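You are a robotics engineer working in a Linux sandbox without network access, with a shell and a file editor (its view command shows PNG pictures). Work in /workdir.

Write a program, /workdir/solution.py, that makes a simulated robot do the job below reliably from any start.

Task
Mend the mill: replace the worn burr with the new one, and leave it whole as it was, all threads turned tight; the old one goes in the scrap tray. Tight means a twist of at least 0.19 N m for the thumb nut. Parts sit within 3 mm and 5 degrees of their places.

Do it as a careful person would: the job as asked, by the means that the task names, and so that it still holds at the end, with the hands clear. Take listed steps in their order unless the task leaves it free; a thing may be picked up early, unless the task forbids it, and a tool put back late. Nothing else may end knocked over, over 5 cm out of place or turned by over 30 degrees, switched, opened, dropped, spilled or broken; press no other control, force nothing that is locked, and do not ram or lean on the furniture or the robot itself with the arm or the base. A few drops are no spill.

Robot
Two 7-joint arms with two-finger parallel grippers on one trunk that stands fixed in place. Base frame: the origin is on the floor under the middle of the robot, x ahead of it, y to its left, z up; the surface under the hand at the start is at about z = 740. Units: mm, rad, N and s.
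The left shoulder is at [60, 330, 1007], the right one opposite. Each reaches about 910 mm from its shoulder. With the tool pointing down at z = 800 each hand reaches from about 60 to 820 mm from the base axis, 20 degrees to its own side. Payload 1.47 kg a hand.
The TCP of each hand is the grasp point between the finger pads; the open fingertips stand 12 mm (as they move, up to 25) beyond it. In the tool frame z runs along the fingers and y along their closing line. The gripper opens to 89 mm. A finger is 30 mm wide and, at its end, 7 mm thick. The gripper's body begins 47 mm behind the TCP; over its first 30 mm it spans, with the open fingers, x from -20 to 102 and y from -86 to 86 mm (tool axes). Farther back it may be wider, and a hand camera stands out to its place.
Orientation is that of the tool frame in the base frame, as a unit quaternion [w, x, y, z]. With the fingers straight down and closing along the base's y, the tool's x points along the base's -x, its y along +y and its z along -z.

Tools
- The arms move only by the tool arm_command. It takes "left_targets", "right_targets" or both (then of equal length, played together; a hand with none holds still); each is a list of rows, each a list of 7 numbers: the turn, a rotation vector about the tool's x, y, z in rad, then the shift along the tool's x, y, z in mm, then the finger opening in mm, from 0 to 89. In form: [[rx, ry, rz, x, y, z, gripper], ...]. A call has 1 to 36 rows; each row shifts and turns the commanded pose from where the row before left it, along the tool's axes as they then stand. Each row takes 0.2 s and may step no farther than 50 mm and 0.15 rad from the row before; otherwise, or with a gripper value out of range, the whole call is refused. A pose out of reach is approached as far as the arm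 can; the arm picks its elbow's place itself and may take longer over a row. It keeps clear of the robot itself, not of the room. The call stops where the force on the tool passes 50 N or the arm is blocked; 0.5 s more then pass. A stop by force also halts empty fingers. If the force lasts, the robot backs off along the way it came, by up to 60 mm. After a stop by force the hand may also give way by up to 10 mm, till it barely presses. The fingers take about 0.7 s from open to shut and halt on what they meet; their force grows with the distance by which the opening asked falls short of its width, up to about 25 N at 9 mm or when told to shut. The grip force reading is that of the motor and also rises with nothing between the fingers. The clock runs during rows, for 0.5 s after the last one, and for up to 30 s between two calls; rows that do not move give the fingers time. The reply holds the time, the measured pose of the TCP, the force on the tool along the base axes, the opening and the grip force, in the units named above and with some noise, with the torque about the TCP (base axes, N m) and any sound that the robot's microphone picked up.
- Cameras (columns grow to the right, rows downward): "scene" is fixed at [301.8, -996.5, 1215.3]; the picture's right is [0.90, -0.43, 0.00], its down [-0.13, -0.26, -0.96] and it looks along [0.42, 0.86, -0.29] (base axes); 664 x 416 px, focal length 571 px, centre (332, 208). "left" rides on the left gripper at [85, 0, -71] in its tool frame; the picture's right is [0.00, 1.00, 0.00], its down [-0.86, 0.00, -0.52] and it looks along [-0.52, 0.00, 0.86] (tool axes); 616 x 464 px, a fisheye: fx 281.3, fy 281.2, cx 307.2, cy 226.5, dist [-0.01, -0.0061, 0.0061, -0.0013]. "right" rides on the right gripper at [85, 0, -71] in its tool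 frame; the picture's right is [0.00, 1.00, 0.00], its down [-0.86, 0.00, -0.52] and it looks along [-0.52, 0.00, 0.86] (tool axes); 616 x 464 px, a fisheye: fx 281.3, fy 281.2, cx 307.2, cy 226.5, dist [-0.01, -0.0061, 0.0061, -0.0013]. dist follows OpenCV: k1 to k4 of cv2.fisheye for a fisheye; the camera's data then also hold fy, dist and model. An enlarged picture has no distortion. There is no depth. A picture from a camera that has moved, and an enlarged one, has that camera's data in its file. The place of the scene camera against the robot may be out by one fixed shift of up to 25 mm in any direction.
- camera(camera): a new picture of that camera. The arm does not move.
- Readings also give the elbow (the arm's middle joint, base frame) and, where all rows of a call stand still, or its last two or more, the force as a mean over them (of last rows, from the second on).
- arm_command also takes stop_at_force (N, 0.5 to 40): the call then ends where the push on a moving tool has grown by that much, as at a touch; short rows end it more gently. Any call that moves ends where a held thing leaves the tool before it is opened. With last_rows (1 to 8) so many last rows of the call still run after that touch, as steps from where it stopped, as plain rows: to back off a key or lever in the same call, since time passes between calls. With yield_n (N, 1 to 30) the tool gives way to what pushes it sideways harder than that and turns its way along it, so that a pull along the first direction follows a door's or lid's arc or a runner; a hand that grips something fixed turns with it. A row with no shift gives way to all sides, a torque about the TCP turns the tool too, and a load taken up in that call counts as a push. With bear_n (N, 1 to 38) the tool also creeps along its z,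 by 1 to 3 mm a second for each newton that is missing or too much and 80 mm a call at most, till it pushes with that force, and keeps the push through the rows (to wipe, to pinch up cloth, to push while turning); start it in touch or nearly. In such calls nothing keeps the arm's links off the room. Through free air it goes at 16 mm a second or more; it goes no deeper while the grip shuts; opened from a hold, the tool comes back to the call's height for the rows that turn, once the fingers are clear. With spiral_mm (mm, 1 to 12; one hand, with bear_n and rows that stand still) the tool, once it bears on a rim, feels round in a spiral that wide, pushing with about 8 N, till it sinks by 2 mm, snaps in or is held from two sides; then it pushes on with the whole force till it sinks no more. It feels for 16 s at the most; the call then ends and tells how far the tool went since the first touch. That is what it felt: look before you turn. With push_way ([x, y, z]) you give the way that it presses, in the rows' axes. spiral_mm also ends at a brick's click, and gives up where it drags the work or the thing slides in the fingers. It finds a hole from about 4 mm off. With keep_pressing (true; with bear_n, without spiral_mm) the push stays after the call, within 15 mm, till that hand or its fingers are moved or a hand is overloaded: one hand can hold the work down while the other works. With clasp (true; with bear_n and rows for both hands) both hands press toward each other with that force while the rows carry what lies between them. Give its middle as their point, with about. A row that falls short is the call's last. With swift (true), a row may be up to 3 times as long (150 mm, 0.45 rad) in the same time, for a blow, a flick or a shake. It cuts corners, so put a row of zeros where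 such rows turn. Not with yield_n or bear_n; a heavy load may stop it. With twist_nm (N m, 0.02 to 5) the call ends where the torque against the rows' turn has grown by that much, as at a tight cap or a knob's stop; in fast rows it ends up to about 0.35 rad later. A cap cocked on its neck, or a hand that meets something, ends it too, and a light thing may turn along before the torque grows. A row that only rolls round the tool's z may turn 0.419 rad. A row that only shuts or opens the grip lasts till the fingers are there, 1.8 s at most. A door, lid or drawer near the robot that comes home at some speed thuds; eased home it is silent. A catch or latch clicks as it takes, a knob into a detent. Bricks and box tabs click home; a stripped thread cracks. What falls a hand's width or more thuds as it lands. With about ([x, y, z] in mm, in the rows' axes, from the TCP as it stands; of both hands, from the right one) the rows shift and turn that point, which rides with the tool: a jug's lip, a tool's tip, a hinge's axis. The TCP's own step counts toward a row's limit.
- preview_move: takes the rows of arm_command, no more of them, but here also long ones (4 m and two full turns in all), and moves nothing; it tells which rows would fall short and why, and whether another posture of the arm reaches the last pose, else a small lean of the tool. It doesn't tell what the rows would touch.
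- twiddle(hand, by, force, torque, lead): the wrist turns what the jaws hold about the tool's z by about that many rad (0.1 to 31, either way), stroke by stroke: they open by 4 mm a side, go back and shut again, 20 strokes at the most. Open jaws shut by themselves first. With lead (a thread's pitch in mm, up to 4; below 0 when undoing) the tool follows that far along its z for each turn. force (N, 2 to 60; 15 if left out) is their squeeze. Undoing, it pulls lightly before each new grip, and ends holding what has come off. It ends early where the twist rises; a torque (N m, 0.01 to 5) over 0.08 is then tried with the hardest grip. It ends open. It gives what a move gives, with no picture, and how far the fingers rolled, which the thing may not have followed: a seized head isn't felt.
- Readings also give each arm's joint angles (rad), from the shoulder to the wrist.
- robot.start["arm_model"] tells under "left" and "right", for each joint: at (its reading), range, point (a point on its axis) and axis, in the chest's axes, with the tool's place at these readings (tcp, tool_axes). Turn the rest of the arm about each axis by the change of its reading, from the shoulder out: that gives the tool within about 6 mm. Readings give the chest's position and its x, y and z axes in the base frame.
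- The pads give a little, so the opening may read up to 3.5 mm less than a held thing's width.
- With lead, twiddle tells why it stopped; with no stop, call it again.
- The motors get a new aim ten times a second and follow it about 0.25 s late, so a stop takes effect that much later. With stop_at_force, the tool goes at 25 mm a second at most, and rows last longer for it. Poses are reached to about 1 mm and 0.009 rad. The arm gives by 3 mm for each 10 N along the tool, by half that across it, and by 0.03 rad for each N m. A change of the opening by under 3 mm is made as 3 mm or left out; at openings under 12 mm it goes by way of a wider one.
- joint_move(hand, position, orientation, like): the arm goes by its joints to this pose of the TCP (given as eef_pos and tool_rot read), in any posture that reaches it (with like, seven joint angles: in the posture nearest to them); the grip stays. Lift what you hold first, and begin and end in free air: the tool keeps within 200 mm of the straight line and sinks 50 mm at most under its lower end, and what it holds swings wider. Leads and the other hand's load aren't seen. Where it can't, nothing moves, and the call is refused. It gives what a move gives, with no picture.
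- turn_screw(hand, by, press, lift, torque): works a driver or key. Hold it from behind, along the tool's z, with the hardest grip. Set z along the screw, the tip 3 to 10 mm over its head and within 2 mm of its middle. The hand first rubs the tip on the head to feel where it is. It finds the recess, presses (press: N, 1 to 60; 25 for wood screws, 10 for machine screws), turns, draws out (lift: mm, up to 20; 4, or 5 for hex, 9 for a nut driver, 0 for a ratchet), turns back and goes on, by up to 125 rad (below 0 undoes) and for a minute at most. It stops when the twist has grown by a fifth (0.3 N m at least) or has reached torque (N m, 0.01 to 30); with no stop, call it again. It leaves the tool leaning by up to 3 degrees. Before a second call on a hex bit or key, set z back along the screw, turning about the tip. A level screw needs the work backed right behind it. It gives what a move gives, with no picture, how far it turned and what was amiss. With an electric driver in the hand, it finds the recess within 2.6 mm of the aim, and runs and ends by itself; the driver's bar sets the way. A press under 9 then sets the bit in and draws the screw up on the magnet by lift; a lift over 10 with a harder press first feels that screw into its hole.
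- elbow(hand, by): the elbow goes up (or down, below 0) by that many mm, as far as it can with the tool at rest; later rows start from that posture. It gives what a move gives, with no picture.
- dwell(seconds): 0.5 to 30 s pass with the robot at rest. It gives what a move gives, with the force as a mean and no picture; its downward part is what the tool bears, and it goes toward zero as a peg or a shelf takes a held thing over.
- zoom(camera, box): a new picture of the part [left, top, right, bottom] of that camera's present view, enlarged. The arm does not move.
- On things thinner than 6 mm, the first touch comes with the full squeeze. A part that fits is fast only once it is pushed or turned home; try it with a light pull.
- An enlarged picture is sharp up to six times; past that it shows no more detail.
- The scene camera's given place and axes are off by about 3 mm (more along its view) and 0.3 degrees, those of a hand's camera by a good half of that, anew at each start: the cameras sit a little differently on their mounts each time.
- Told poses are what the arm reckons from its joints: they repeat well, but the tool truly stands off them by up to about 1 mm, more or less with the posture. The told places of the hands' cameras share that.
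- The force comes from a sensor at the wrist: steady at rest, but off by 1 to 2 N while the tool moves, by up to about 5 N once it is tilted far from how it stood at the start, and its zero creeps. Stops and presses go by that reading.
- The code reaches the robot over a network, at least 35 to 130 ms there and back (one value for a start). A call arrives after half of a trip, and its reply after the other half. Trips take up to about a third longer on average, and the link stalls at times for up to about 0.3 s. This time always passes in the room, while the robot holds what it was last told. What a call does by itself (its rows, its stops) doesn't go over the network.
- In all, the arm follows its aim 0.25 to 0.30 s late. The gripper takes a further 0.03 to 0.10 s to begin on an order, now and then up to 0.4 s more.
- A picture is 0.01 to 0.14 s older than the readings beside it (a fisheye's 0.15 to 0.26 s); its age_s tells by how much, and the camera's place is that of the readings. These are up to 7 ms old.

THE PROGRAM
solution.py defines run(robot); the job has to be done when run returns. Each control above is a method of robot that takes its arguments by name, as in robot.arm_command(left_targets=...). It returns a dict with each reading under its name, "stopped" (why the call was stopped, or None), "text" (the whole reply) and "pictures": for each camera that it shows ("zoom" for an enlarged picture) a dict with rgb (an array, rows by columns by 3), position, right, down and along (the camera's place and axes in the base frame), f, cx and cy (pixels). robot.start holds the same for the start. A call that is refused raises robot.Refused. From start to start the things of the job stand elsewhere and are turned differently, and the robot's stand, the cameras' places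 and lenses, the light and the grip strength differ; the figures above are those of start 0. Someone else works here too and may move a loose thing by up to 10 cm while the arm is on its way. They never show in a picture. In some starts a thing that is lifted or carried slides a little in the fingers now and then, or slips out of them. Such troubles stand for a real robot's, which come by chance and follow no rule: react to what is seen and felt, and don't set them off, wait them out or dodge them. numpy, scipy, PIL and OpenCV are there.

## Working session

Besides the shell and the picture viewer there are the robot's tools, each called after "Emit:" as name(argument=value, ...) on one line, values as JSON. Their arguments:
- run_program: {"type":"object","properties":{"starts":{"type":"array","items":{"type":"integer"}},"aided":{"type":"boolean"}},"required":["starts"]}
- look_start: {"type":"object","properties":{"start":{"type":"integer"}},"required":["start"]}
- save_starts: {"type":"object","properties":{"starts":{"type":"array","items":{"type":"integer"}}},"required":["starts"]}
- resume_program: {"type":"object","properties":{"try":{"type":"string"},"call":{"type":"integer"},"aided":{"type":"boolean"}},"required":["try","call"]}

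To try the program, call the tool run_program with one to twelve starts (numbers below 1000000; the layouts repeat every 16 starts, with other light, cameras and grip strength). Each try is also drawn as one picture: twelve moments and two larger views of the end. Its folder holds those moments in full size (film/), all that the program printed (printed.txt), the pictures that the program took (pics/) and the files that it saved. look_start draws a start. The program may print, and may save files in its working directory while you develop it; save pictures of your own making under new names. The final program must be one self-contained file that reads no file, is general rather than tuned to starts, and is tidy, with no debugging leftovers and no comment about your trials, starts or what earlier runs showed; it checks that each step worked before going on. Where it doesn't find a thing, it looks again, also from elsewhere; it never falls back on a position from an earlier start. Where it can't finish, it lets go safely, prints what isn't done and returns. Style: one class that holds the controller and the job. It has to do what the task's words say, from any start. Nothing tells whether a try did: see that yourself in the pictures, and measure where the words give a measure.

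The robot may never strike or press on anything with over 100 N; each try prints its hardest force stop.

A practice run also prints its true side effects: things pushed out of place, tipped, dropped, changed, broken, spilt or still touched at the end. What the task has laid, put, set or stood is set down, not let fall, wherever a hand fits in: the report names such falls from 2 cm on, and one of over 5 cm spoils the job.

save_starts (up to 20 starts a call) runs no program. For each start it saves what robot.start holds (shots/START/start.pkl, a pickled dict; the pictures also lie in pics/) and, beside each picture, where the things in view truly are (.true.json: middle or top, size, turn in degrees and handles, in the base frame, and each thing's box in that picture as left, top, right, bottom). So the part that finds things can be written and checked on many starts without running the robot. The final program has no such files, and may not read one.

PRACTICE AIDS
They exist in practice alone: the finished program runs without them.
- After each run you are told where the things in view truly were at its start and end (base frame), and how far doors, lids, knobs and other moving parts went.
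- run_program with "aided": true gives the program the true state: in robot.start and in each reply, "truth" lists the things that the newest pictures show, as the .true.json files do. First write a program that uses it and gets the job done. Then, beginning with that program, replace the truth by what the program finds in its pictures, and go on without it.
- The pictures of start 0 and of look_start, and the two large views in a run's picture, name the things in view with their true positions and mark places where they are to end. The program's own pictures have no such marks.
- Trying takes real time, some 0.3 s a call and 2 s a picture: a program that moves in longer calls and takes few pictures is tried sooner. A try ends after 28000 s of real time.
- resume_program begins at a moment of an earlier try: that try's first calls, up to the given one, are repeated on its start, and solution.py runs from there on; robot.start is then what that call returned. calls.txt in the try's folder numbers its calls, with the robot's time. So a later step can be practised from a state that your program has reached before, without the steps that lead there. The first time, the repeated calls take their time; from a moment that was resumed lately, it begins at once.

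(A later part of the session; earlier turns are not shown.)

```bash
cd /workdir && sed -n 480,660p src/job.py; cat dev/hook.py
```

```text
                    + 10 * max(0, (130 if leaning else 70) - room(place, body, posts))
                    + 30 * max(0, 25 - room(place @ self.hold, fingers, posts)))

        def headings(cell):
            """A leaning hand leans across its arm, which keeps the wrist bent."""
            across_arm = bearing(hand, frame(cell)) + np.array([-1, 1]) * np.pi / 2
            return across_arm if leaning else [SIDE[hand] * part.heading]

        cells = GRID[::5, ::5][self.bare[::5, ::5]]
        goals = [self.facing(cell, TABLE, heading) for cell in cells for heading in headings(cell)]
        goals = sorted(sorted(goals, key=distance)[:500], key=cost)[:30]
        self.set_down(next((goal for goal in goals if self.reaches(hand, self.nearest_to(goal) @ self.hold)), goals[0]), 25)

    def scrap(self):
        """Stands the load in the middle of the tray."""
        for _ in range(4):
            goal = self.facing(self.at['scrap tray'][:2, 3], TABLE + 4, SIDE[self.hand] * np.pi / 2)
            self.travel(raised(goal, 60) @ self.hold)
            tray = self.find_tray()
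            if tray is None:
                raise LookupError('the scrap tray is not where it was')
            self.at['scrap tray'] = tray
            if apart(tray, goal) < 15:
                break
        seen, tray = self.set_down(goal, 60), self.find_tray()
        if tray is not None:
            self.at['scrap tray'] = tray
        if not self.in_tray(seen):
            raise LookupError('the worn burr is not in the tray')

    def fit(self):
        """Lowers the load over the spindle on to its seat. Where it catches, it is lifted and then felt in."""
        name, seat = self.load, self.seat(self.load)
        if name in ('new burr', 'thumb nut'):
            seat = self.facing(seat[:2, 3], seat[2, 3], -np.pi / 2)
        goal = raised(seat, THREAD_START * (name == 'thumb nut'))
        if not self.line_up(goal, ABOVE_MILL - goal[2, 3]):
            raise LookupError(f'the {name} does not show clearly in the fingers')
        left = self.lower(goal, 5)
        for feel in (False, True, False, True):
            if left < 1.6:
                break
            if feel:
                self.follow([np.eye(4)] * 3, bear_n=8, spiral_mm=3, push_way=(-self.pose()[2, :3]).tolist())
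            else:
                self.trim()
                self.move(raised(goal, left + 6) @ self.hold, 3)
            left = self.lower(goal, 5)
        if left > 2.5:
            raise LookupError(f'the {name} stays {left:.0f} mm above its seat')
        if name == 'thumb nut':
            self.screw_on()
            self.tighten()
        off = inverse(seat) @ self.release(seat)
        if norm(off[:3, 3]) > 2.7 or name == 'crank' and abs(yaw_of(off)) > 0.05:
            raise LookupError(f'the {name} is not on its seat')

    def unscrew(self):
        """Turns the nut off stroke by stroke, till it follows a light pull."""
        lead = PITCH * STROKE / np.pi
        needed = (THREAD_START + (self.seat('thumb nut') - self.at['thumb nut'])[2, 3]) / lead
        for stroke in range(1, 20):
            self.roll(-2 * STROKE, 0, -0.7 * lead)
            here = self.aim[self.hand]
            if stroke >= needed:
                if self.move(raised(here, 8), 1.2, stop_at_force=9):
                    return
                self.move(here)
            self.roll(2 * STROKE, 36, -0.3 * lead * (stroke < needed))
            if stroke >= needed:
                self.move(raised(self.aim[self.hand], -0.7 * lead))
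        raise RuntimeError('the thumb nut does not come off')

    def screw_on(self):
        """Starts the nut about its own axis, then runs it down stroke by stroke till the twist rises."""
        lead, upright = PITCH * STROKE / np.pi, grip_on(PARTS['thumb nut'])
        lowest = (self.seat('thumb nut') @ upright)[2, 3]
        turn = inverse(self.hold) @ frame((0, 0, -0.14 * PITCH / (2 * np.pi)), (0, 0, -0.14)) @ self.hold
        self.follow([turn] * int((twist_of(self.hand, self.aim[self.hand]) + STROKE) / 0.14), twist_nm=0.15)
        self.hold = upright
        for stroke in range(1, 16):
            self.roll(-2 * STROKE, 36)
            self.trim()
            self.move(self.over_mill(lowest + max(0, THREAD_START - stroke * lead) + 0.5, STROKE))
            if not self.roll(2 * STROKE, 0, 0.5, twist_nm=0.15):
                return
            self.check_load()
        raise LookupError('the thumb nut does not take the thread')

    def tighten(self):
        """Turns the nut on slowly, reading the twist, till that is well past what is asked."""
        start = self.over_mill((self.seat('thumb nut') @ self.hold)[2, 3], 1.0)
        for _ in range(5):
            self.grip(36)
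            self.move(start)
            self.trim()
            self.move(start)
            zero, peak = self.reply[self.hand + '_wrist_torque'][2], 0.0
            self.grip(0)
            for _ in range(20):
                self.follow([frame(turn=(0, 0, 0.03))] * 2 + [np.eye(4)] * 2)
                twist = self.reply[self.hand + '_wrist_torque'][2] - zero
                peak = max(peak, twist)
                if twist >= 0.28 or peak >= 0.23 and twist < peak - 0.03:
                    return
        raise RuntimeError('the thumb nut does not get tight')

    def survey(self):
        """Finds the tray, the mill and the new burr before anything is taken apart."""
        for self.hand in SIDE:
            self.unfold()
            self.map_table()
        self.locate('scrap tray', standing((520, 330), TABLE), 'left')
        self.locate('mill', standing((600, -50), TABLE), 'right')
        self.measure_mill()
        self.at.update({name: self.seat(name) for name in STACK})
        self.locate('new burr', frame((0, -150, 0)) @ self.at['mill'], 'right')

    def shift(self, name, put):
        """Takes a part and puts it somewhere; starts over when it slips, is moved or doesn't fit.

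        A part that has fallen over, or beyond the reach of the hand that needs it, is first stood on a free spot.
        """
        hand, self.upset, self.missed = 'left' if put == self.scrap else 'right', False, []
        for _ in range(15):
            try:
                if put == self.scrap and self.upset:
                    self.locate('scrap tray', self.at['scrap tray'], hand)
                if not on_mill(self.at[name]):
                    self.locate(name, self.at[name], hand)
                if put == self.scrap and self.in_tray(self.at[name]):
                    return
                self.take(name, hand)
                step = put if self.hand == hand and abs(lean_of(self.hold)) < 0.6 else self.park
                step()
                if step == put:
                    return
            except LookupError as trouble:
                print(f'Trying again: {trouble}.')
                self.recover()
        raise RuntimeError(f'the {name} could not be moved')

    def mend(self):
        off = [(f'take off the {name}', name, self.park) for name in STACK[::-1]]
        on = [(f'fit the {name}', name, self.fit) for name in ('new burr', *STACK[1:])]
        steps = off + [('put the worn burr in the scrap tray', 'worn burr', self.scrap)] + on
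        try:
            self.survey()
            for _ in range(2):
                while steps:
                    self.shift(*steps[0][1:])
                    steps.pop(0)
                if abs(wrapped(self.crank_yaw(self.at['mill']) - yaw_of(self.at['mill']))) < 0.07:
                    break
                steps = off[:2] + on[-2:]
            else:
                raise RuntimeError('the crank does not point as it did')
            print('The mill is mended.')
        except (LookupError, RuntimeError, self.robot.Refused) as trouble:
            print(f'Stopped: {trouble}. Not done: {", ".join(step[0] for step in steps) or "the last check"}.')
        self.withdraw()

    def withdraw(self):
        """Lets go of what is still held and takes the hand clear."""
        try:
            self.recover()
            self.travel(self.home())
        except (LookupError, RuntimeError, self.robot.Refused) as trouble:
            print(f'Not home: {trouble}.')


def run(robot):
    MillMender(robot).mend()


# ---- dev hook ----
import pickle as _pk, sys as _sys, traceback as _tb
np.set_printoptions(precision=1, suppress=True, linewidth=220)
_TN = {'crank': 'mill crank', 'crank arm': 'mill crank', 'hopper': 'brass hopper', 'scrap tray': 'scrap'}
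class _D: T = {}; k = 0; m = None; rel = None; n = 0
import builtins as _b
_f = open('log.txt', 'w')
def print(*a):
    _b.print(*a, file=_f, flush=True)
    if not str(a[0]).strip()[:1].isdigit() or (len(a) > 1 and a[1] in ('MOVED',)): _b.print(*[str(x)[:200] for x in a])
def _t(): return '%6.1f' % _D.m.reply['clock']
def _true(name):
    t = _D.T.get(_TN.get(name, name))
    if t is None: return None
    if 'centre' not in t: return np.array(t['top']), t
    c = np.array([*t['centre'][:2], t['foot_top_z'][0]]); a = np.radians(t['yaw'])
    if name.startswith('crank'): c[:2] -= 43 * np.array([np.cos(a), np.sin(a)])
    return c, t
def _vs(name, pose):
    r = _true(name)
    if r is not None and (r[1].get('tilt') or 0) > 15:
        return ' cerr %s tilt %s' % (carried(pose, {'crank': (43, 0, 19), 'thumb nut': (0, 0, 8.5), 'hopper': (0, 0, 30)}.get(name, (0, 0, 23))) - r[1]['centre'], r[1]['tilt'])
    return '' if r is None else ' err %s yaw %s tilt %s' % (pose[:3, 3] - r[0], r[1]['yaw'], r[1].get('tilt'))
def _state(m):
    d, h = m.reply, m.hand
    return '%s p %s ln %.0f tw %.2f F %s T %s o %.1f q %s' % (h[0], np.array(d[h + '_eef_pos']), np.degrees(lean_of(m.pose())), twist_of(h, m.pose()), np.array(d[h + '_force']), d[h + '_wrist_torque'][2], d[h + '_opening'], np.array(d[h + '_joint angles']))
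def _note(m, d):
    for t in d.get('truth', []):
        o = _D.T.get(t['name']); c = np.array(t.get('centre', t.get('top')))
        if o and _TN.get(m.load, m.load) != t['name'] and t['name'] != 'corner post' and norm(c - o.get('centre', o.get('top'))) > 9:
            print(_t(), 'MOVED', t['name'], o.get('centre', o.get('top')), '->', c, t['yaw'], t.get('tilt'))
        _D.T[t['name']] = t
    if m.load and _TN.get(m.load, m.load) in _D.T:
        t = _D.T[_TN.get(m.load, m.load)]; rel = carried(inverse(m.pose()), t['centre'])
        if _D.rel is not None and m.opening[m.hand] == 0 and (norm(rel - _D.rel[0]) > 3.5 or abs(t['tilt'] - _D.rel[1]) > 8): print(_t(), 'SLID', m.load, _D.rel[0], rel, 'tilt', t['tilt'], t['centre'], _state(m)); _D.rel = None
        if _D.rel is None: _D.rel = (rel, t['tilt'])
    else: _D.rel = None
_call = MillMender.call
def call(m, control, **a):
    _D.m = m; _flush(); _call(m, control, **a); d = m.reply; _note(m, d); _D.n += 1
    for l in d['text'].split('\n'):
        if 'heard' in l or 'out of reach' in l or 'short' in l or 'spiral' in l or 'first touch' in l: print(_t(), 'TEXT', l[:260])
    if d['stopped'] and 'as much as was asked' not in d['stopped'] and 'amount asked' not in d['stopped']: print(_t(), 'STOP', d['stopped'][:130], _state(m))
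MillMender.call = call
_fit = fit_part
class _Q: view = None; fits = []
def _flush():
    if not _Q.fits: return
    who, name, pose, span, p, s, view, T = _Q.fits[-1] if _Q.fits[-1][0] != 'inspect_hold' else max(_Q.fits, key=lambda f: f[5])
    d = inverse(pose) @ p; _D.k += 1; tl = lambda q: np.degrees(np.arccos(np.clip(q[2, 2], -1, 1)))
    alt = ''
    if len(_Q.fits) > 1:
        by = {}
        for f in _Q.fits: k = int(round(tl(f[2]) / 10) * 10); by[k] = max(by.get(k, -1), f[5])
        alt = ' alt ' + ' '.join('%d:%.2f' % kv for kv in sorted(by.items()))
    print(_t(), '   %02d %s %s span %d score %.2f at %s tilt %.0f d %s %s%s%s' % (_D.k, who, name, span[0], s, p[:3, 3], tl(p), d[:3, 3], np.degrees(turn_of(d)), _vs(name, p), alt))
    _pk.dump(dict(view, rgb=cv2.imencode('.jpg', view['rgb'], [1, 95])[1], truth=T, name=name, guess=_Q.fits[0][2], span=span, found=p, score=s), open('%02d_%s_%s.pkl' % (_D.k, who, name.replace(' ', '')), 'wb'))
    _Q.fits = []
def fit_part(view, part, pose, span, axes=None):
    p, s = _fit(view, part, pose, span, axes); name = [n for n in PARTS if PARTS[n] is part][0]
    f = _sys._getframe(1)
    while f.f_code.co_name in ('fit_at_rest', '<listcomp>'): f = f.f_back
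    if view is not _Q.view: _flush()
    _Q.view = view; _Q.fits.append((f.f_code.co_name, name, pose, span, p, s, view, dict(_D.T)))
    return p, s
def _wrap(name, after):
    f = getattr(MillMender, name)
    def g(m, *a, **k):
        r = f(m, *a, **k); _flush(); after(m, r, *a); return r
    setattr(MillMender, name, g)
_wrap('measure_mill', lambda m, r: print(_t(), 'CAL', m.lens['right'][:3, 3], turn_of(m.lens['right']) * 1000, 'mill %.2f %.2f' % tuple(m.at['mill'][:2, 3]), 'yaw %.1f' % np.degrees(yaw_of(m.at['mill']))))
_wrap('plan_grip', lambda m, r, n, p, h: print(_t(), 'PLAN', n, r[0], 'heading %.0f lean %.0f twist %.2f rel %.0f' % (np.degrees(heading_of(r[1])), np.degrees(lean_of(r[1])), twist_of(*r), np.degrees(lean_of(inverse(p) @ r[1])))))
_wrap('unfold', lambda m, r: print(_t(), 'UNFOLD', _state(m)))
_wrap('take', lambda m, r, n, h: print(_t(), 'TOOK', n, _state(m)))
_wrap('lower', lambda m, r, g, *a: print(_t(), 'LOWER', m.load, g[:3, 3], 'left %.1f' % r, 'stop' if m.reply['stopped'] else 'NOSTOP', _state(m), _vs(m.load, g)))
_wrap('find_tray', lambda m, r: print(_t(), '   tray', None if r is None else (r[:3, 3], _vs('scrap tray', r))))
_wrap('screw_on', lambda m, r: print(_t(), 'ON', _state(m)))
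_wrap('tighten', lambda m, r: print(_t(), 'TIGHT', _state(m), m.reply['right_grasp_force']))
def _end(m, r):
    print(_t(), 'END calls', _D.n, {n: (t.get('centre'), t['yaw'], t.get('tilt')) for n, t in _D.T.items() if 'centre' in t})
    cv2.imwrite('bare.png', np.uint8(m.bare[::-1, ::-1]) * 255)
_wrap('mend', _end)
_wrap('could_lie', lambda m, r, n, p: (lambda k: (not r and _sys._getframe(3).f_code.co_name == 'find') and print(_t(), '   could_lie', n, p[:2, 3], r, k))((m.bare & (norm(GRID[..., :2] - p[:2, 3], axis=-1) < 50)).sum()))
_wrap('reaches', lambda m, r, h, t: r or print(_t(), '   PREVIEW no', h, t[:3, 3], 'lean %.0f' % np.degrees(lean_of(t))))
```

Emit:
run_program(starts=[4,36,41,42,43,44,45,46,47,48,49,50], aided=true)

```text
start 4: the program ran to its end; ended at 563 s after 383 calls; force stops 0; side effects: none; picture: runs/030_start4/film.png
truly, at the start (base frame, mm): new burr middle [667.0, -224.0, 763.0], turned 15.0 degrees; brass hopper middle [630.0, -10.0, 839.0], turned -90.0 degrees; mill crank middle [630.0, -53.0, 902.0], turned -90.0 degrees; thumb nut middle [630.0, -10.0, 905.0], turned -90.0 degrees; worn burr middle [630.0, -10.0, 828.0], turned -90.0 degrees; scrap top [562.0, 375.0, 744.0], turned -68.0 degrees
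truly, at the end (base frame, mm): new burr middle [630.0, -10.0, 828.0], turned -18.0 degrees; brass hopper middle [631.0, -9.0, 839.0], turned -90.0 degrees; mill crank middle [630.0, -53.0, 902.0], turned -91.0 degrees; thumb nut middle [630.0, -10.0, 905.0], turned -58.0 degrees; worn burr middle [566.0, 377.0, 767.0], turned -90.0 degrees; scrap top [562.0, 375.0, 744.0], turned -68.0 degrees; scrap tray middle [562.0, 375.0, 752.0], turned -68.0 degrees; leaflet middle [873.0, -258.0, 873.0], turned -96.0 degrees
Trying again: the new burr is not in the fingers.
The mill is mended.

start 36: the program ran to its end; ended at 655 s after 411 calls; force stops 0; side effects: none; picture: runs/030_start36/film.png
truly, at the start (base frame, mm): new burr middle [667.0, -224.0, 763.0], turned 15.0 degrees; brass hopper middle [630.0, -10.0, 839.0], turned -90.0 degrees; mill crank middle [630.0, -53.0, 902.0], turned -90.0 degrees; thumb nut middle [630.0, -10.0, 905.0], turned -90.0 degrees; worn burr middle [630.0, -10.0, 828.0], turned -90.0 degrees; scrap top [562.0, 375.0, 744.0], turned -68.0 degrees
truly, at the end (base frame, mm): new burr middle [630.0, -10.0, 828.0], turned 17.0 degrees; brass hopper middle [631.0, -9.0, 839.0], turned -93.0 degrees; mill crank middle [630.0, -53.0, 902.0], turned -91.0 degrees; thumb nut middle [630.0, -10.0, 905.0], turned -58.0 degrees; worn burr middle [561.0, 369.0, 767.0], turned -90.0 degrees; scrap top [562.0, 375.0, 744.0], turned -68.0 degrees; scrap tray middle [562.0, 375.0, 752.0], turned -68.0 degrees; leaflet middle [873.0, -258.0, 873.0], turned -96.0 degrees
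Trying again: the worn burr is not in the fingers.
 278.6 MOVED worn burr [380.0, 0.0, 763.0] -> [409.   1. 763.] -94.0 0
 279.9 MOVED worn burr [409.0, 1.0, 763.0] -> [449.   1. 763.] -96.0 0
Trying again: the worn burr is not where it was.
The mill is mended.

start 41: the program ran to its end; ended at 581 s after 378 calls; force stops 0; side effects: none; picture: runs/030_start41/film.png
truly, at the start (base frame, mm): new burr middle [821.0, -169.0, 763.0], turned -142.0 degrees; brass hopper middle [680.0, -160.0, 839.0], turned -90.0 degrees; mill crank middle [680.0, -203.0, 902.0], turned -90.0 degrees; thumb nut middle [680.0, -160.0, 905.0], turned -90.0 degrees; worn burr middle [680.0, -160.0, 828.0], turned -90.0 degrees; scrap top [522.0, 212.0, 744.0], turned -84.0 degrees
truly, at the end (base frame, mm): new burr middle [680.0, -160.0, 828.0], turned -90.0 degrees; brass hopper middle [681.0, -159.0, 839.0], turned -90.0 degrees; mill crank middle [680.0, -203.0, 902.0], turned -91.0 degrees; thumb nut middle [680.0, -160.0, 905.0], turned -23.0 degrees; worn burr middle [524.0, 214.0, 767.0], turned -90.0 degrees; scrap top [522.0, 212.0, 744.0], turned -84.0 degrees; scrap tray middle [522.0, 212.0, 752.0], turned -84.0 degrees
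The mill is mended.

start 42: the program ran to its end; ended at 535 s after 366 calls; force stops 0; side effects: none; picture: runs/030_start42/film.png
truly, at the start (base frame, mm): new burr middle [582.0, -264.0, 763.0], turned -148.0 degrees; brass hopper middle [630.0, -10.0, 839.0], turned -90.0 degrees; mill crank middle [630.0, -53.0, 902.0], turned -90.0 degrees; thumb nut middle [630.0, -10.0, 905.0], turned -90.0 degrees; worn burr middle [630.0, -10.0, 828.0], turned -90.0 degrees; scrap top [573.0, 317.0, 744.0], turned -138.0 degrees
truly, at the end (base frame, mm): new burr middle [630.0, -10.0, 828.0], turned -148.0 degrees; brass hopper middle [629.0, -9.0, 839.0], turned -89.0 degrees; mill crank middle [629.0, -53.0, 902.0], turned -91.0 degrees; thumb nut middle [630.0, -10.0, 905.0], turned -60.0 degrees; worn burr middle [575.0, 316.0, 767.0], turned -90.0 degrees; scrap top [573.0, 317.0, 744.0], turned -138.0 degrees; scrap tray middle [573.0, 317.0, 752.0], turned -138.0 degrees; leaflet middle [891.0, -369.0, 873.0], turned -103.0 degrees
The mill is mended.

start 43: the program ran to its end; ended at 2576 s after 1672 calls; force stops 0; side effects: none; picture: runs/030_start43/film.png
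truly, at the start (base frame, mm): new burr middle [630.0, -239.0, 763.0], turned -140.0 degrees; brass hopper middle [680.0, -110.0, 839.0], turned -90.0 degrees; mill crank middle [680.0, -153.0, 902.0], turned -90.0 degrees; thumb nut middle [680.0, -110.0, 905.0], turned -90.0 degrees; worn burr middle [680.0, -110.0, 828.0], turned -90.0 degrees; scrap top [603.0, 367.0, 744.0], turned -120.0 degrees
truly, at the end (base frame, mm): new burr middle [708.0, -230.0, 757.0], turned -40.0 degrees; brass hopper middle [674.0, -377.0, 770.0], turned -92.0 degrees; mill crank middle [499.0, -143.0, 759.0], turned -90.0 degrees; thumb nut middle [550.0, 1.0, 748.0], turned -5.0 degrees; worn burr middle [605.0, 369.0, 767.0], turned -91.0 degrees; scrap top [603.0, 367.0, 744.0], turned -120.0 degrees; scrap tray middle [603.0, 367.0, 752.0], turned -120.0 degrees
 281.9 MOVED worn burr [499.0, 99.0, 763.0] -> [412.  96. 763.] -94.0 0
Trying again: the worn burr is not in the fingers.
Trying again: the new burr is not in the fingers.
 364.9 MOVED new burr [688.0, -231.0, 766.0] -> [ 708. -230.  757.] -40.0 107
Trying again: the right hand fell short of its aim.
Trying again: the right hand fell short of its aim.
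Trying again: the right hand fell short of its aim.
Trying again: the new burr is not where it was.
Trying again: the right hand fell short of its aim.
Trying again: the right hand fell short of its aim.
Trying again: the right hand fell short of its aim.
Trying again: the right hand fell short of its aim.
Trying again: the right hand fell short of its aim.
Trying again: the right hand fell short of its aim.
Trying again: the right hand fell short of its aim.
Trying again: the right hand fell short of its aim.
Trying again: the right hand fell short of its aim.
Trying again: the right hand fell short of its aim.
Stopped: the new burr could not be moved. Not done: fit the new burr, fit the hopper, fit the crank, fit the thumb nut.

start 44: the program ran to its end; ended at 570 s after 360 calls; force stops 0; side effects: none; picture: runs/030_start44/film.png
truly, at the start (base frame, mm): new burr middle [662.0, -217.0, 763.0], turned 18.0 degrees; brass hopper middle [630.0, -110.0, 839.0], turned -90.0 degrees; mill crank middle [630.0, -153.0, 902.0], turned -90.0 degrees; thumb nut middle [630.0, -110.0, 905.0], turned -90.0 degrees; worn burr middle [630.0, -110.0, 828.0], turned -90.0 degrees; scrap top [413.0, 194.0, 744.0], turned -128.0 degrees; scrap tray middle [413.0, 194.0, 752.0], turned -128.0 degrees
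truly, at the end (base frame, mm): new burr middle [630.0, -110.0, 828.0], turned -2.0 degrees; brass hopper middle [630.0, -110.0, 839.0], turned -90.0 degrees; mill crank middle [630.0, -153.0, 902.0], turned -90.0 degrees; thumb nut middle [630.0, -110.0, 905.0], turned -35.0 degrees; worn burr middle [418.0, 198.0, 767.0], turned -90.0 degrees; scrap top [414.0, 194.0, 744.0], turned -128.0 degrees; scrap tray middle [414.0, 194.0, 752.0], turned -128.0 degrees
The mill is mended.

start 45: the program ran to its end; ended at 537 s after 367 calls; force stops 0; side effects: none; picture: runs/030_start45/film.png
truly, at the start (base frame, mm): new burr middle [627.0, -311.0, 763.0], turned 70.0 degrees; brass hopper middle [680.0, -110.0, 839.0], turned -90.0 degrees; mill crank middle [680.0, -153.0, 902.0], turned -90.0 degrees; thumb nut middle [680.0, -110.0, 905.0], turned -90.0 degrees; worn burr middle [680.0, -110.0, 828.0], turned -90.0 degrees; scrap top [696.0, 260.0, 744.0], turned -138.0 degrees
truly, at the end (base frame, mm): new burr middle [680.0, -110.0, 828.0], turned 69.0 degrees; brass hopper middle [681.0, -110.0, 839.0], turned -87.0 degrees; mill crank middle [679.0, -153.0, 902.0], turned -91.0 degrees; thumb nut middle [680.0, -110.0, 905.0], turned -12.0 degrees; worn burr middle [696.0, 257.0, 767.0], turned -90.0 degrees; scrap top [696.0, 260.0, 744.0], turned -138.0 degrees; scrap tray middle [696.0, 260.0, 752.0], turned -138.0 degrees
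The mill is mended.

start 46: the program ran to its end; ended at 618 s after 401 calls; force stops 0; side effects: none; picture: runs/030_start46/film.png
truly, at the start (base frame, mm): new burr middle [641.0, -121.0, 763.0], turned 180.0 degrees; brass hopper middle [630.0, 40.0, 839.0], turned -90.0 degrees; mill crank middle [630.0, -3.0, 902.0], turned -90.0 degrees; thumb nut middle [630.0, 40.0, 905.0], turned -90.0 degrees; worn burr middle [630.0, 40.0, 828.0], turned -90.0 degrees; scrap top [485.0, 496.0, 744.0], turned -73.0 degrees; scrap tray middle [485.0, 496.0, 752.0], turned -73.0 degrees
truly, at the end (base frame, mm): new burr middle [630.0, 40.0, 828.0], turned 179.0 degrees; brass hopper middle [630.0, 41.0, 839.0], turned 8.0 degrees; mill crank middle [630.0, -3.0, 902.0], turned -90.0 degrees; thumb nut middle [630.0, 40.0, 905.0], turned -89.0 degrees; worn burr middle [492.0, 483.0, 767.0], turned -90.0 degrees; scrap top [485.0, 496.0, 744.0], turned -73.0 degrees; scrap tray middle [485.0, 496.0, 752.0], turned -73.0 degrees
Trying again: the hopper is not in the fingers.
 200.9 MOVED brass hopper [545.0, -185.0, 783.0] -> [ 487. -206.  770.] -120.0 0
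Trying again: the hopper is not in the fingers.
The mill is mended.

start 47: the program ran to its end; ended at 666 s after 437 calls; force stops 0; side effects: none; picture: runs/030_start47/film.png
truly, at the start (base frame, mm): new burr middle [615.0, -215.0, 763.0], turned -98.0 degrees; brass hopper middle [630.0, -10.0, 839.0], turned -90.0 degrees; mill crank middle [630.0, -53.0, 902.0], turned -90.0 degrees; thumb nut middle [630.0, -10.0, 905.0], turned -90.0 degrees; worn burr middle [630.0, -10.0, 828.0], turned -90.0 degrees; scrap top [441.0, 332.0, 744.0], turned -76.0 degrees; scrap tray middle [441.0, 332.0, 752.0], turned -76.0 degrees
truly, at the end (base frame, mm): new burr middle [630.0, -10.0, 828.0], turned -90.0 degrees; brass hopper middle [631.0, -10.0, 839.0], turned -93.0 degrees; mill crank middle [630.0, -53.0, 902.0], turned -90.0 degrees; thumb nut middle [630.0, -10.0, 905.0], turned -80.0 degrees; worn burr middle [442.0, 332.0, 767.0], turned -90.0 degrees; scrap top [441.0, 332.0, 744.0], turned -76.0 degrees; scrap tray middle [441.0, 332.0, 752.0], turned -76.0 degrees
Trying again: the worn burr is not in the fingers.
 336.8 MOVED worn burr [289.0, -10.0, 772.0] -> [290.  -9. 763.] -89.0 0
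 408.5 MOVED new burr [615.0, -215.0, 763.0] -> [ 589. -162.  763.] -94.0 0
 409.6 MOVED new burr [589.0, -162.0, 763.0] -> [ 583. -150.  763.] -93.0 0
Trying again: the new burr is not where it was.
The mill is mended.

start 48: the program ran to its end; ended at 722 s after 427 calls; force stops 0; side effects: none; picture: runs/030_start48/film.png
truly, at the start (base frame, mm): new burr middle [655.0, -271.0, 763.0], turned -21.0 degrees; brass hopper middle [680.0, -110.0, 839.0], turned -90.0 degrees; mill crank middle [680.0, -153.0, 902.0], turned -90.0 degrees; thumb nut middle [680.0, -110.0, 905.0], turned -90.0 degrees; worn burr middle [680.0, -110.0, 828.0], turned -90.0 degrees; scrap top [583.0, 268.0, 744.0], turned -121.0 degrees
truly, at the end (base frame, mm): new burr middle [680.0, -110.0, 828.0], turned -18.0 degrees; brass hopper middle [680.0, -110.0, 839.0], turned -94.0 degrees; mill crank middle [680.0, -153.0, 902.0], turned -91.0 degrees; thumb nut middle [680.0, -110.0, 905.0], turned -70.0 degrees; worn burr middle [585.0, 268.0, 767.0], turned -90.0 degrees; scrap top [583.0, 268.0, 744.0], turned -121.0 degrees; scrap tray middle [583.0, 268.0, 752.0], turned -121.0 degrees
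 121.9 MOVED thumb nut [680.0, -110.0, 911.0] -> [ 678. -107.  920.] -22.0 0
 387.1 MOVED mill crank [500.0, -142.0, 759.0] -> [ 539. -112.  759.] -83.0 0
Trying again: the crank is not where it was.
Trying again: the crank is not in the fingers.
Trying again: the crank is not in the fingers.
The mill is mended.

start 49: the program ran to its end; ended at 600 s after 398 calls; force stops 0; side effects: none; picture: runs/030_start49/film.png
truly, at the start (base frame, mm): new burr middle [709.0, -311.0, 763.0], turned 55.0 degrees; brass hopper middle [630.0, -110.0, 839.0], turned -90.0 degrees; mill crank middle [630.0, -153.0, 902.0], turned -90.0 degrees; thumb nut middle [630.0, -110.0, 905.0], turned -90.0 degrees; worn burr middle [630.0, -110.0, 828.0], turned -90.0 degrees; scrap top [536.0, 254.0, 744.0], turned -85.0 degrees
truly, at the end (base frame, mm): new burr middle [630.0, -110.0, 828.0], turned 126.0 degrees; brass hopper middle [631.0, -109.0, 839.0], turned -91.0 degrees; mill crank middle [630.0, -153.0, 902.0], turned -91.0 degrees; thumb nut middle [630.0, -110.0, 905.0], turned -31.0 degrees; worn burr middle [536.0, 253.0, 767.0], turned -91.0 degrees; scrap top [536.0, 254.0, 744.0], turned -85.0 degrees; scrap tray middle [536.0, 254.0, 752.0], turned -85.0 degrees
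 275.1 MOVED worn burr [548.0, 49.0, 763.0] -> [528. 143. 763.] -92.0 0
Trying again: the worn burr is not in the fingers.
The mill is mended.

start 50: the program ran to its end; ended at 555 s after 373 calls; force stops 0; side effects: none; picture: runs/030_start50/film.png
truly, at the start (base frame, mm): new burr middle [736.0, -70.0, 763.0], turned -176.0 degrees; brass hopper middle [630.0, -10.0, 839.0], turned -90.0 degrees; mill crank middle [630.0, -53.0, 902.0], turned -90.0 degrees; thumb nut middle [630.0, -10.0, 905.0], turned -90.0 degrees; worn burr middle [630.0, -10.0, 828.0], turned -90.0 degrees; scrap top [476.0, 398.0, 744.0], turned -76.0 degrees
truly, at the end (base frame, mm): new burr middle [630.0, -10.0, 828.0], turned -176.0 degrees; brass hopper middle [631.0, -11.0, 839.0], turned -90.0 degrees; mill crank middle [630.0, -53.0, 902.0], turned -91.0 degrees; thumb nut middle [630.0, -10.0, 905.0], turned -67.0 degrees; worn burr middle [479.0, 397.0, 767.0], turned -89.0 degrees; scrap top [477.0, 398.0, 744.0], turned -76.0 degrees; scrap tray middle [477.0, 398.0, 752.0], turned -76.0 degrees
 268.8 MOVED worn burr [375.0, 74.0, 763.0] -> [410.  65. 763.] -90.0 0
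 270.0 MOVED worn burr [410.0, 65.0, 763.0] -> [460.  52. 763.] -89.0 0
Trying again: the worn burr is not where it was.
The mill is mended.
```

```bash
cd /workdir; awk '$1>340 || !/^ *[0-9]/' runs/030_start43/log.txt | cut -c1-230 | head -90
```

```text
Trying again: the worn burr is not in the fingers.
 348.1    31 find_around new burr span 130 score 0.84 at [ 631.  -238.4  740. ] tilt 0 d [ 0.2 -0.2  0. ] [0. 0. 0.] err [1.  0.6 0. ] yaw -140.0 tilt 0
 348.1    32 find new burr span 8 score 0.80 at [ 631.2 -238.5  740. ] tilt 0 d [0.1 0.2 0. ] [ 0.  0. -0.] err [1.2 0.5 0. ] yaw -140.0 tilt 0
 348.1 PLAN new burr right heading -110 lean -0 twist 1.06 rel -0
 354.5    33 find new burr span 12 score 0.88 at [ 631.1 -238.5  740. ] tilt 0 d [-0.  -0.1  0. ] [0. 0. 0.] err [1.1 0.5 0. ] yaw -140.0 tilt 0
 354.5 PLAN new burr right heading -110 lean -0 twist 1.06 rel -0
 362.1 TOOK new burr r p [ 630.8 -238.1  814.9] ln 0 tw 1.06 F [-0.2 -0.1 -2.3] T -0.02 o 21.6 q [ 0.1  0.5  0.1  1.8 -0.   0.8 -1. ]
 363.9 SLID new burr [-0.8  0.5 35.9] [ 26.6  50.5 215.1] tilt 83 [688.0, -231.0, 766.0] r p [ 631.4 -238.6  981.1] ln 0 tw 1.06 F [-0.4 -0.2 -0.3] T -0.01 o 0.0 q [ 0.1  0.4  0.1  1.5 -0.   1.3 -1. ]
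 363.9 TEXT heard: thud
 363.9 STOP stopped in row 6 (right hand): the held thing left the tool; the commanded pose is now the measured one r p [ 631.4 -238.6  981.1] ln 0 tw 1.06 F [-0.4 -0.2 -0.3] T -0.01 o 0.0 q [ 0.1  0.4  0.1  1.5 -0.   1.3 -1. ]
Trying again: the new burr is not in the fingers.
 364.9 MOVED new burr [688.0, -231.0, 766.0] -> [ 708. -230.  757.] -40.0 107
 368.9    34 find_around new burr span 130 score 0.53 at [ 673.3 -351.   740. ] tilt 0 d [112.4  41.9   0. ] [0. 0. 0.] cerr [ -34.7 -121.     6. ] tilt 107
 368.9    35 find new burr span 3 score 0.51 at [ 674.8 -379.4  771.4] tilt 117 d [-3.4  5.6 -1. ] [6.1 4.9 2.5] cerr [ -43.8 -131.9    3.8] tilt 107 alt 0:0.39 110:0.51
 368.9    could_lie new burr [ 674.8 -379.4] False 312
 377.6    36 find_around new burr span 130 score 0.55 at [ 678.  -349.9  740. ] tilt 0 d [126.8 -25.9   0. ] [0. 0. 0.] cerr [ -30.  -119.9    6. ] tilt 107
 377.6    37 find new burr span 3 score 0.44 at [ 673.8 -379.5  771.2] tilt 117 d [-3.7  6.6  0.4] [10.4  4.6  4.4] cerr [ -41.3 -130.3    3.7] tilt 107 alt 0:0.41 110:0.47
 377.6    could_lie new burr [ 673.8 -379.5] False 313
 377.6    38 find new burr span 3 score 0.46 at [ 686.1 -231.5  762.1] tilt 105 d [0.1 1.1 0.1] [ 1.7 -0.2  0.4] cerr [ 0.2  1.  -0.7] tilt 107 alt 0:0.25 100:0.46 110:0.45
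 390.9    39 find_around new burr span 130 score 0.39 at [ 966.6 -441.3  740. ] tilt 0 d [ 40.1 126.3   0. ] [0. 0. 0.] cerr [ 258.6 -211.3    6. ] tilt 107
 390.9    40 find new burr span 3 score 0.30 at [ 935.9 -435.6  768.7] tilt 114 d [ 0.2  0.2 -2.3] [-0.4  1.  -0.2] cerr [ 242.6 -220.8    2.5] tilt 107 alt 0:0.35 110:0.37
 390.9    could_lie new burr [ 935.9 -435.6] False 83
 390.9    41 find new burr span 3 score 0.38 at [ 899.1 -414.1  765.7] tilt 109 d [-1.1  0.8  0. ] [-2.4  1.4 -0.8] cerr [ 170.4 -190.3    1. ] tilt 107 alt 0:0.22 110:0.44
 390.9    42 find new burr span 3 score 0.32 at [ 899.9 -416.6  765.1] tilt 109 d [1.5 0.  0.5] [-1.6 -2.1 -0.6] cerr [ 171.  -192.7    0.7] tilt 107 alt 0:0.14 110:0.41
 390.9    43 find new burr span 3 score 0.33 at [ 874.3 -325.4  765.8] tilt 110 d [-0.3 -0.5 -0.1] [0.9 0.4 0.3] cerr [ 145.3 -100.9    1.1] tilt 107 alt 0:0.17 110:0.40
 415.5    44 find_around new burr span 130 score 0.48 at [ 968.9 -424.9  740. ] tilt 0 d [-68.8 105.8   0. ] [0. 0. 0.] cerr [ 260.9 -194.9    6. ] tilt 107
 415.5    45 find new burr span 3 score 0.39 at [ 969.2 -423.9  740. ] tilt 0 d [-0.1 -0.   0. ] [0. 0. 0.] cerr [ 261.2 -193.9    6. ] tilt 107 alt 0:0.39 110:0.32
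 415.5    could_lie new burr [ 969.2 -423.9] False 104
 424.7    46 find_around new burr span 130 score 0.40 at [ 968.2 -443.6  740. ] tilt 0 d [43.4 54.7  0. ] [0. 0. 0.] cerr [ 260.2 -213.6    6. ] tilt 107
 424.7    47 find new burr span 3 score 0.35 at [ 967.5 -443.5  740. ] tilt 0 d [0. 0. 0.] [0. 0. 0.] cerr [ 259.5 -213.5    6. ] tilt 107 alt 0:0.35 110:0.35
 424.7    could_lie new burr [ 967.5 -443.5] False 46
 424.7    48 find new burr span 3 score 0.39 at [ 900.1 -417.2  765.2] tilt 109 d [-1.1  1.5 -0.1] [-1.   1.5 -0.3] cerr [ 171.3 -193.4    0.8] tilt 107 alt 0:0.23 110:0.44
 438.9    49 find_around new burr span 130 score 0.53 at [ 680.6 -360.2  740. ] tilt 0 d [ 10.5 -25.5   0. ] [0. 0. 0.] cerr [ -27.4 -130.2    6. ] tilt 107
 438.9    50 find new burr span 3 score 0.39 at [ 679.8 -361.9  740. ] tilt 0 d [ 0.1 -0.   0. ] [0. 0. 0.] cerr [ -28.2 -131.9    6. ] tilt 107 alt 0:0.39 110:0.38
 438.9    could_lie new burr [ 679.8 -361.9] False 313
 448.4    51 find_around new burr span 130 score 0.41 at [725.3 -64.4 740. ] tilt 0 d [-113.5   49.2    0. ] [0. 0. 0.] cerr [ 17.3 165.6   6. ] tilt 107
 448.4    52 find new burr span 3 score 0.53 at [739.6 -81.2 758. ] tilt 99 d [1.4 4.5 0.3] [ 2.2 -1.8  0.4] cerr [  8.9 148.8  -2.7] tilt 107 alt 0:0.23 100:0.53 110:0.45
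 448.4    could_lie new burr [739.6 -81.2] False 123
 448.4    53 find new burr span 3 score 0.44 at [ 686.2 -231.9  762. ] tilt 105 d [0.7 1.6 0.1] [ 2.3 -0.9  0.6] cerr [ 0.3  0.7 -0.8] tilt 107 alt 0:0.23 110:0.45
 464.2    54 find_around new burr span 130 score 0.30 at [ 872.6 -314.2  740. ] tilt 0 d [102.7 -22.    0. ] [0. 0. 0.] cerr [164.6 -84.2   6. ] tilt 107
 464.2    55 find new burr span 3 score 0.54 at [ 858.9 -362.5  766.5] tilt 111 d [-0.  -0.2 -0. ] [-0.2  0.  -0.1] cerr [ 159.7 -112.9    1.4] tilt 107 alt 0:0.24 110:0.54
 476.7    56 find_around new burr span 130 score 0.24 at [ 262.  -747.8  740. ] tilt 0 d [65.9 43.1  0. ] [0. 0. 0.] cerr [-446.  -517.8    6. ] tilt 107
 476.7    57 find new burr span 3 score 0.41 at [ 266.4 -794.5  769.2] tilt 114 d [-1.2  0.4 -0.1] [1.1 1.6 0.5] cerr [-441.2 -543.6    2.7] tilt 107 alt 0:0.18 110:0.47
 476.7    could_lie new burr [ 266.4 -794.5] False 12
 489.6    58 find_around new burr span 130 score 0.70 at [501.  -97.6 740. ] tilt 0 d [-69.2  -5.3   0. ] [0. 0. 0.] cerr [-207.   132.4    6. ] tilt 107
 489.6    59 find new burr span 3 score 0.51 at [500.8 -97.9 740. ] tilt 0 d [ 0. -0.  0.] [0. 0. 0.] cerr [-207.2  132.1    6. ] tilt 107 alt 0:0.51 110:0.21
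 489.6    could_lie new burr [500.8 -97.9] False 316
 498.6    60 find_around new burr span 130 score 0.69 at [510.6 -92.4 740. ] tilt 0 d [ -21.5 -101.     0. ] [0. 0. 0.] cerr [-197.4  137.6    6. ] tilt 107
 498.6    61 find new burr span 3 score 0.51 at [510.6 -93.1 740. ] tilt 0 d [ 0.2 -0.1  0. ] [0. 0. 0.] cerr [-197.4  136.9    6. ] tilt 107 alt 0:0.53 110:0.38
 498.6    could_lie new burr [510.6 -93.1] False 313
 507.6    62 find_around new burr span 130 score 0.43 at [633.  -51.7 740. ] tilt 0 d [ 20.1 -49.6   0. ] [0. 0. 0.] cerr [-75.  178.3   6. ] tilt 107
 507.6    63 find new burr span 3 score 0.29 at [ 655.2 -103.5  765.7] tilt 110 d [-2.6 -1.5 -1.4] [0.2 3.8 0.1] cerr [-68.1 142.    1. ] tilt 107 alt 0:0.31 110:0.37
 507.6    could_lie new burr [ 655.2 -103.5] False 20
 519.0    64 find_around new burr span 130 score 0.26 at [186.6 120.7 740. ] tilt 0 d [-48.1 -72.6   0. ] [0. 0. 0.] cerr [-521.4  350.7    6. ] tilt 107
 519.0    65 find new burr span 3 score 0.37 at [168.1  97.4 762.5] tilt 105 d [-0.1 -1.5 -0.1] [-0.1  0.2 -0. ] cerr [-517.7  327.3   -0.6] tilt 107 alt 0:0.28 110:0.37
 519.0    could_lie new burr [168.1  97.4] False 0
 531.0    66 find_around new burr span 130 score 0.25 at [ 203.8 -548.7  740. ] tilt 0 d [16.2  5.9  0. ] [0. 0. 0.] cerr [-504.2 -318.7    6. ] tilt 107
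 531.0    67 find new burr span 3 score 0.52 at [ 229.5 -564.   755. ] tilt 96 d [ 4.3 -3.5  0.9] [-6.2 -5.7 -1.2] cerr [-501.4 -334.    -4.2] tilt 107 alt 0:0.19 100:0.52 110:0.32
 531.0    68 find new burr span 3 score 0.51 at [ 229.5 -563.8  755. ] tilt 96 d [ 4.5 -0.9  0.4] [-0.8 -5.7 -0.1] cerr [-501.4 -333.8   -4.2] tilt 107 alt 0:0.19 100:0.51 110:0.33
 548.7    69 find_around new burr span 130 score 0.24 at [223.1 121.6 740. ] tilt 0 d [ 47.5 -10.9   0. ] [0. 0. 0.] cerr [-484.9  351.6    6. ] tilt 107
 548.7    70 find new burr span 3 score 0.43 at [167.4  94.3 759.1] tilt 101 d [ 0.4 -0.5 -0.1] [-0.3 -0.5 -0.1] cerr [-518.   324.3   -2.2] tilt 107 alt 0:0.19 100:0.43 110:0.43
 548.7    could_lie new burr [167.4  94.3] False 7
 548.7    71 find new burr span 3 score 0.42 at [167.8 189.3 759.6] tilt 101 d [ 0.  0. -0.] [-0. -0. -0.] cerr [-517.7  419.3   -2. ] tilt 107 alt 0:0.16 100:0.42 110:0.43
 548.7    could_lie new burr [167.8 189.3] False 0
 564.4    72 find_around new burr span 130 score 0.23 at [ 109.1 -264.8  740. ] tilt 0 d [  88.2 -123.3    0. ] [0. 0. 0.] cerr [-598.9  -34.8    6. ] tilt 107
 564.4    73 find new burr span 3 score 0.24 at [  80.  -304.5  769.8] tilt 115 d [-2.  -4.8  0.1] [-2.4  2.5 -1. ] cerr [-607.5  -70.7    3. ] tilt 107 alt 0:0.16 110:0.24
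 564.4    could_lie new burr [  80.  -304.5] False 0
 564.4    74 find new burr span 3 score 0.42 at [ 167.1 -224.4  759.1] tilt 101 d [ 0.4 -1.1 -0. ] [ 0.  -0.5  0. ] cerr [-518.3    5.6   -2.2] tilt 107 alt 0:0.15 100:0.42 110:0.41
 564.4    could_lie new burr [ 167.1 -224.4] False 28
 578.5    75 find_around new burr span 130 score 0.29 at [189.2 -46.4 740. ] tilt 0 d [-21.9 -33.9   0. ] [0. 0. 0.] cerr [-518.8  183.6    6. ] tilt 107
 578.5    76 find new burr span 3 score 0.45 at [166.9 -23.3 758.1] tilt 99 d [ 1.4 -0.  -0. ] [-0.  -1.8 -0. ] cerr [-518.4  206.6   -2.7] tilt 107 alt 0:0.19 100:0.45 110:0.38
 578.5    could_lie new burr [166.9 -23.3] False 4
 587.3    77 find_around new burr span 130 score 0.25 at [ 222.  -164.3  740. ] tilt 0 d [-71.7  -1.5   0. ] [0. 0. 0.] cerr [-486.    65.7    6. ] tilt 107
 587.3    78 find new burr span 3 score 0.48 at [ 166.7 -135.   758.1] tilt 100 d [ 1.4 -0.2 -0. ] [ 0.4 -1.7  0.1] cerr [-518.6   94.8   -2.7] tilt 107 alt 0:0.19 100:0.48 110:0.38
 587.3    could_lie new burr [ 166.7 -135. ] False 23
 587.3    79 find new burr span 3 score 0.41 at [ 166.4 -264.5  758. ] tilt 99 d [1.5 0.  0. ] [ 0.  -1.9  0. ] cerr [-518.9  -34.5   -2.7] tilt 107 alt 0:0.17 100:0.41 110:0.36
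 587.3    could_lie new burr [ 166.4 -264.5] False 36
 600.8    80 find_around new burr span 130 score 0.28 at [187.6 -95.1 740. ] tilt 0 d [-42.3 -33.    0. ] [0. 0. 0.] cerr [-520.4  134.9    6. ] tilt 107
 600.8    81 find new burr span 3 score 0.46 at [166.6 -89.  757.7] tilt 99 d [1.8 0.1 0. ] [ 0.1 -2.3  0. ] cerr [-518.7  141.    -2.9] tilt 107 alt 0:0.20 100:0.46 110:0.34
 600.8    could_lie new burr [166.6 -89. ] False 23
 600.8    82 find new burr span 3 score 0.43 at [ 166.4 -197.8  757.7] tilt 99 d [ 1.8 -0.1  0. ] [ 0.1 -2.3  0. ] cerr [-518.9   32.1   -2.9] tilt 107 alt 0:0.17 100:0.43 110:0.34
 600.8    could_lie new burr [ 166.4 -197.8] False 40
 600.8    83 find new burr span 3 score 0.42 at [ 166.5 -136.9  757.7] tilt 99 d [ 1.8 -0.3 -0. ] [ 0.  -2.3  0. ] cerr [-518.8   93.1   -2.9] tilt 107 alt 0:0.14 100:0.42 110:0.31
 600.8    could_lie new burr [ 166.5 -136.9] False 22
 620.9    84 find_around new burr span 130 score 0.22 at [ 208.6 -526.2  740. ] tilt 0 d [ 28.6 -26.    0. ] [0. 0. 0.] cerr [-499.4 -296.2    6. ] tilt 107
 620.9    85 find new burr span 3 score 0.35 at [ 192.7 -553.   756. ] tilt 97 d [ 3.4 -0.4  0.4] [ 0.2 -4.5  0. ] cerr [-492.4 -323.1   -3.7] tilt 107 alt 0:0.18 100:0.35 110:0.25
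 620.9    86 find new burr span 3 score 0.24 at [ 172.5 -552.5  764.8] tilt 108 d [-0.4 -0.1 -0.1] [-0.7  0.5 -0.2] cerr [-534.6 -300.7    0.6] tilt 107 alt 0:0.19 110:0.24
 632.9    87 find_around new burr span 130 score 0.34 at [ 215.8 -487.5  740. ] tilt 0 d [11.7 36.7  0. ] [0. 0. 0.] cerr [-492.2 -257.5    6. ] tilt 107
 632.9    88 find new burr span 3 score 0.53 at [ 229.5 -494.5  755.2] tilt 96 d [ 4.2 -0.7  1.3] [-1.3 -5.7 -0.3] cerr [-501.4 -264.    -4.1] tilt 107 alt 0:0.26 100:0.53 110:0.37
 641.5    89 find_around new burr span 130 score 0.40 at [ 209.9 -675.3  740. ] tilt 0 d [-1.5 38.7  0. ] [0. 0. 0.] cerr [-498.1 -445.3    6. ] tilt 107
```

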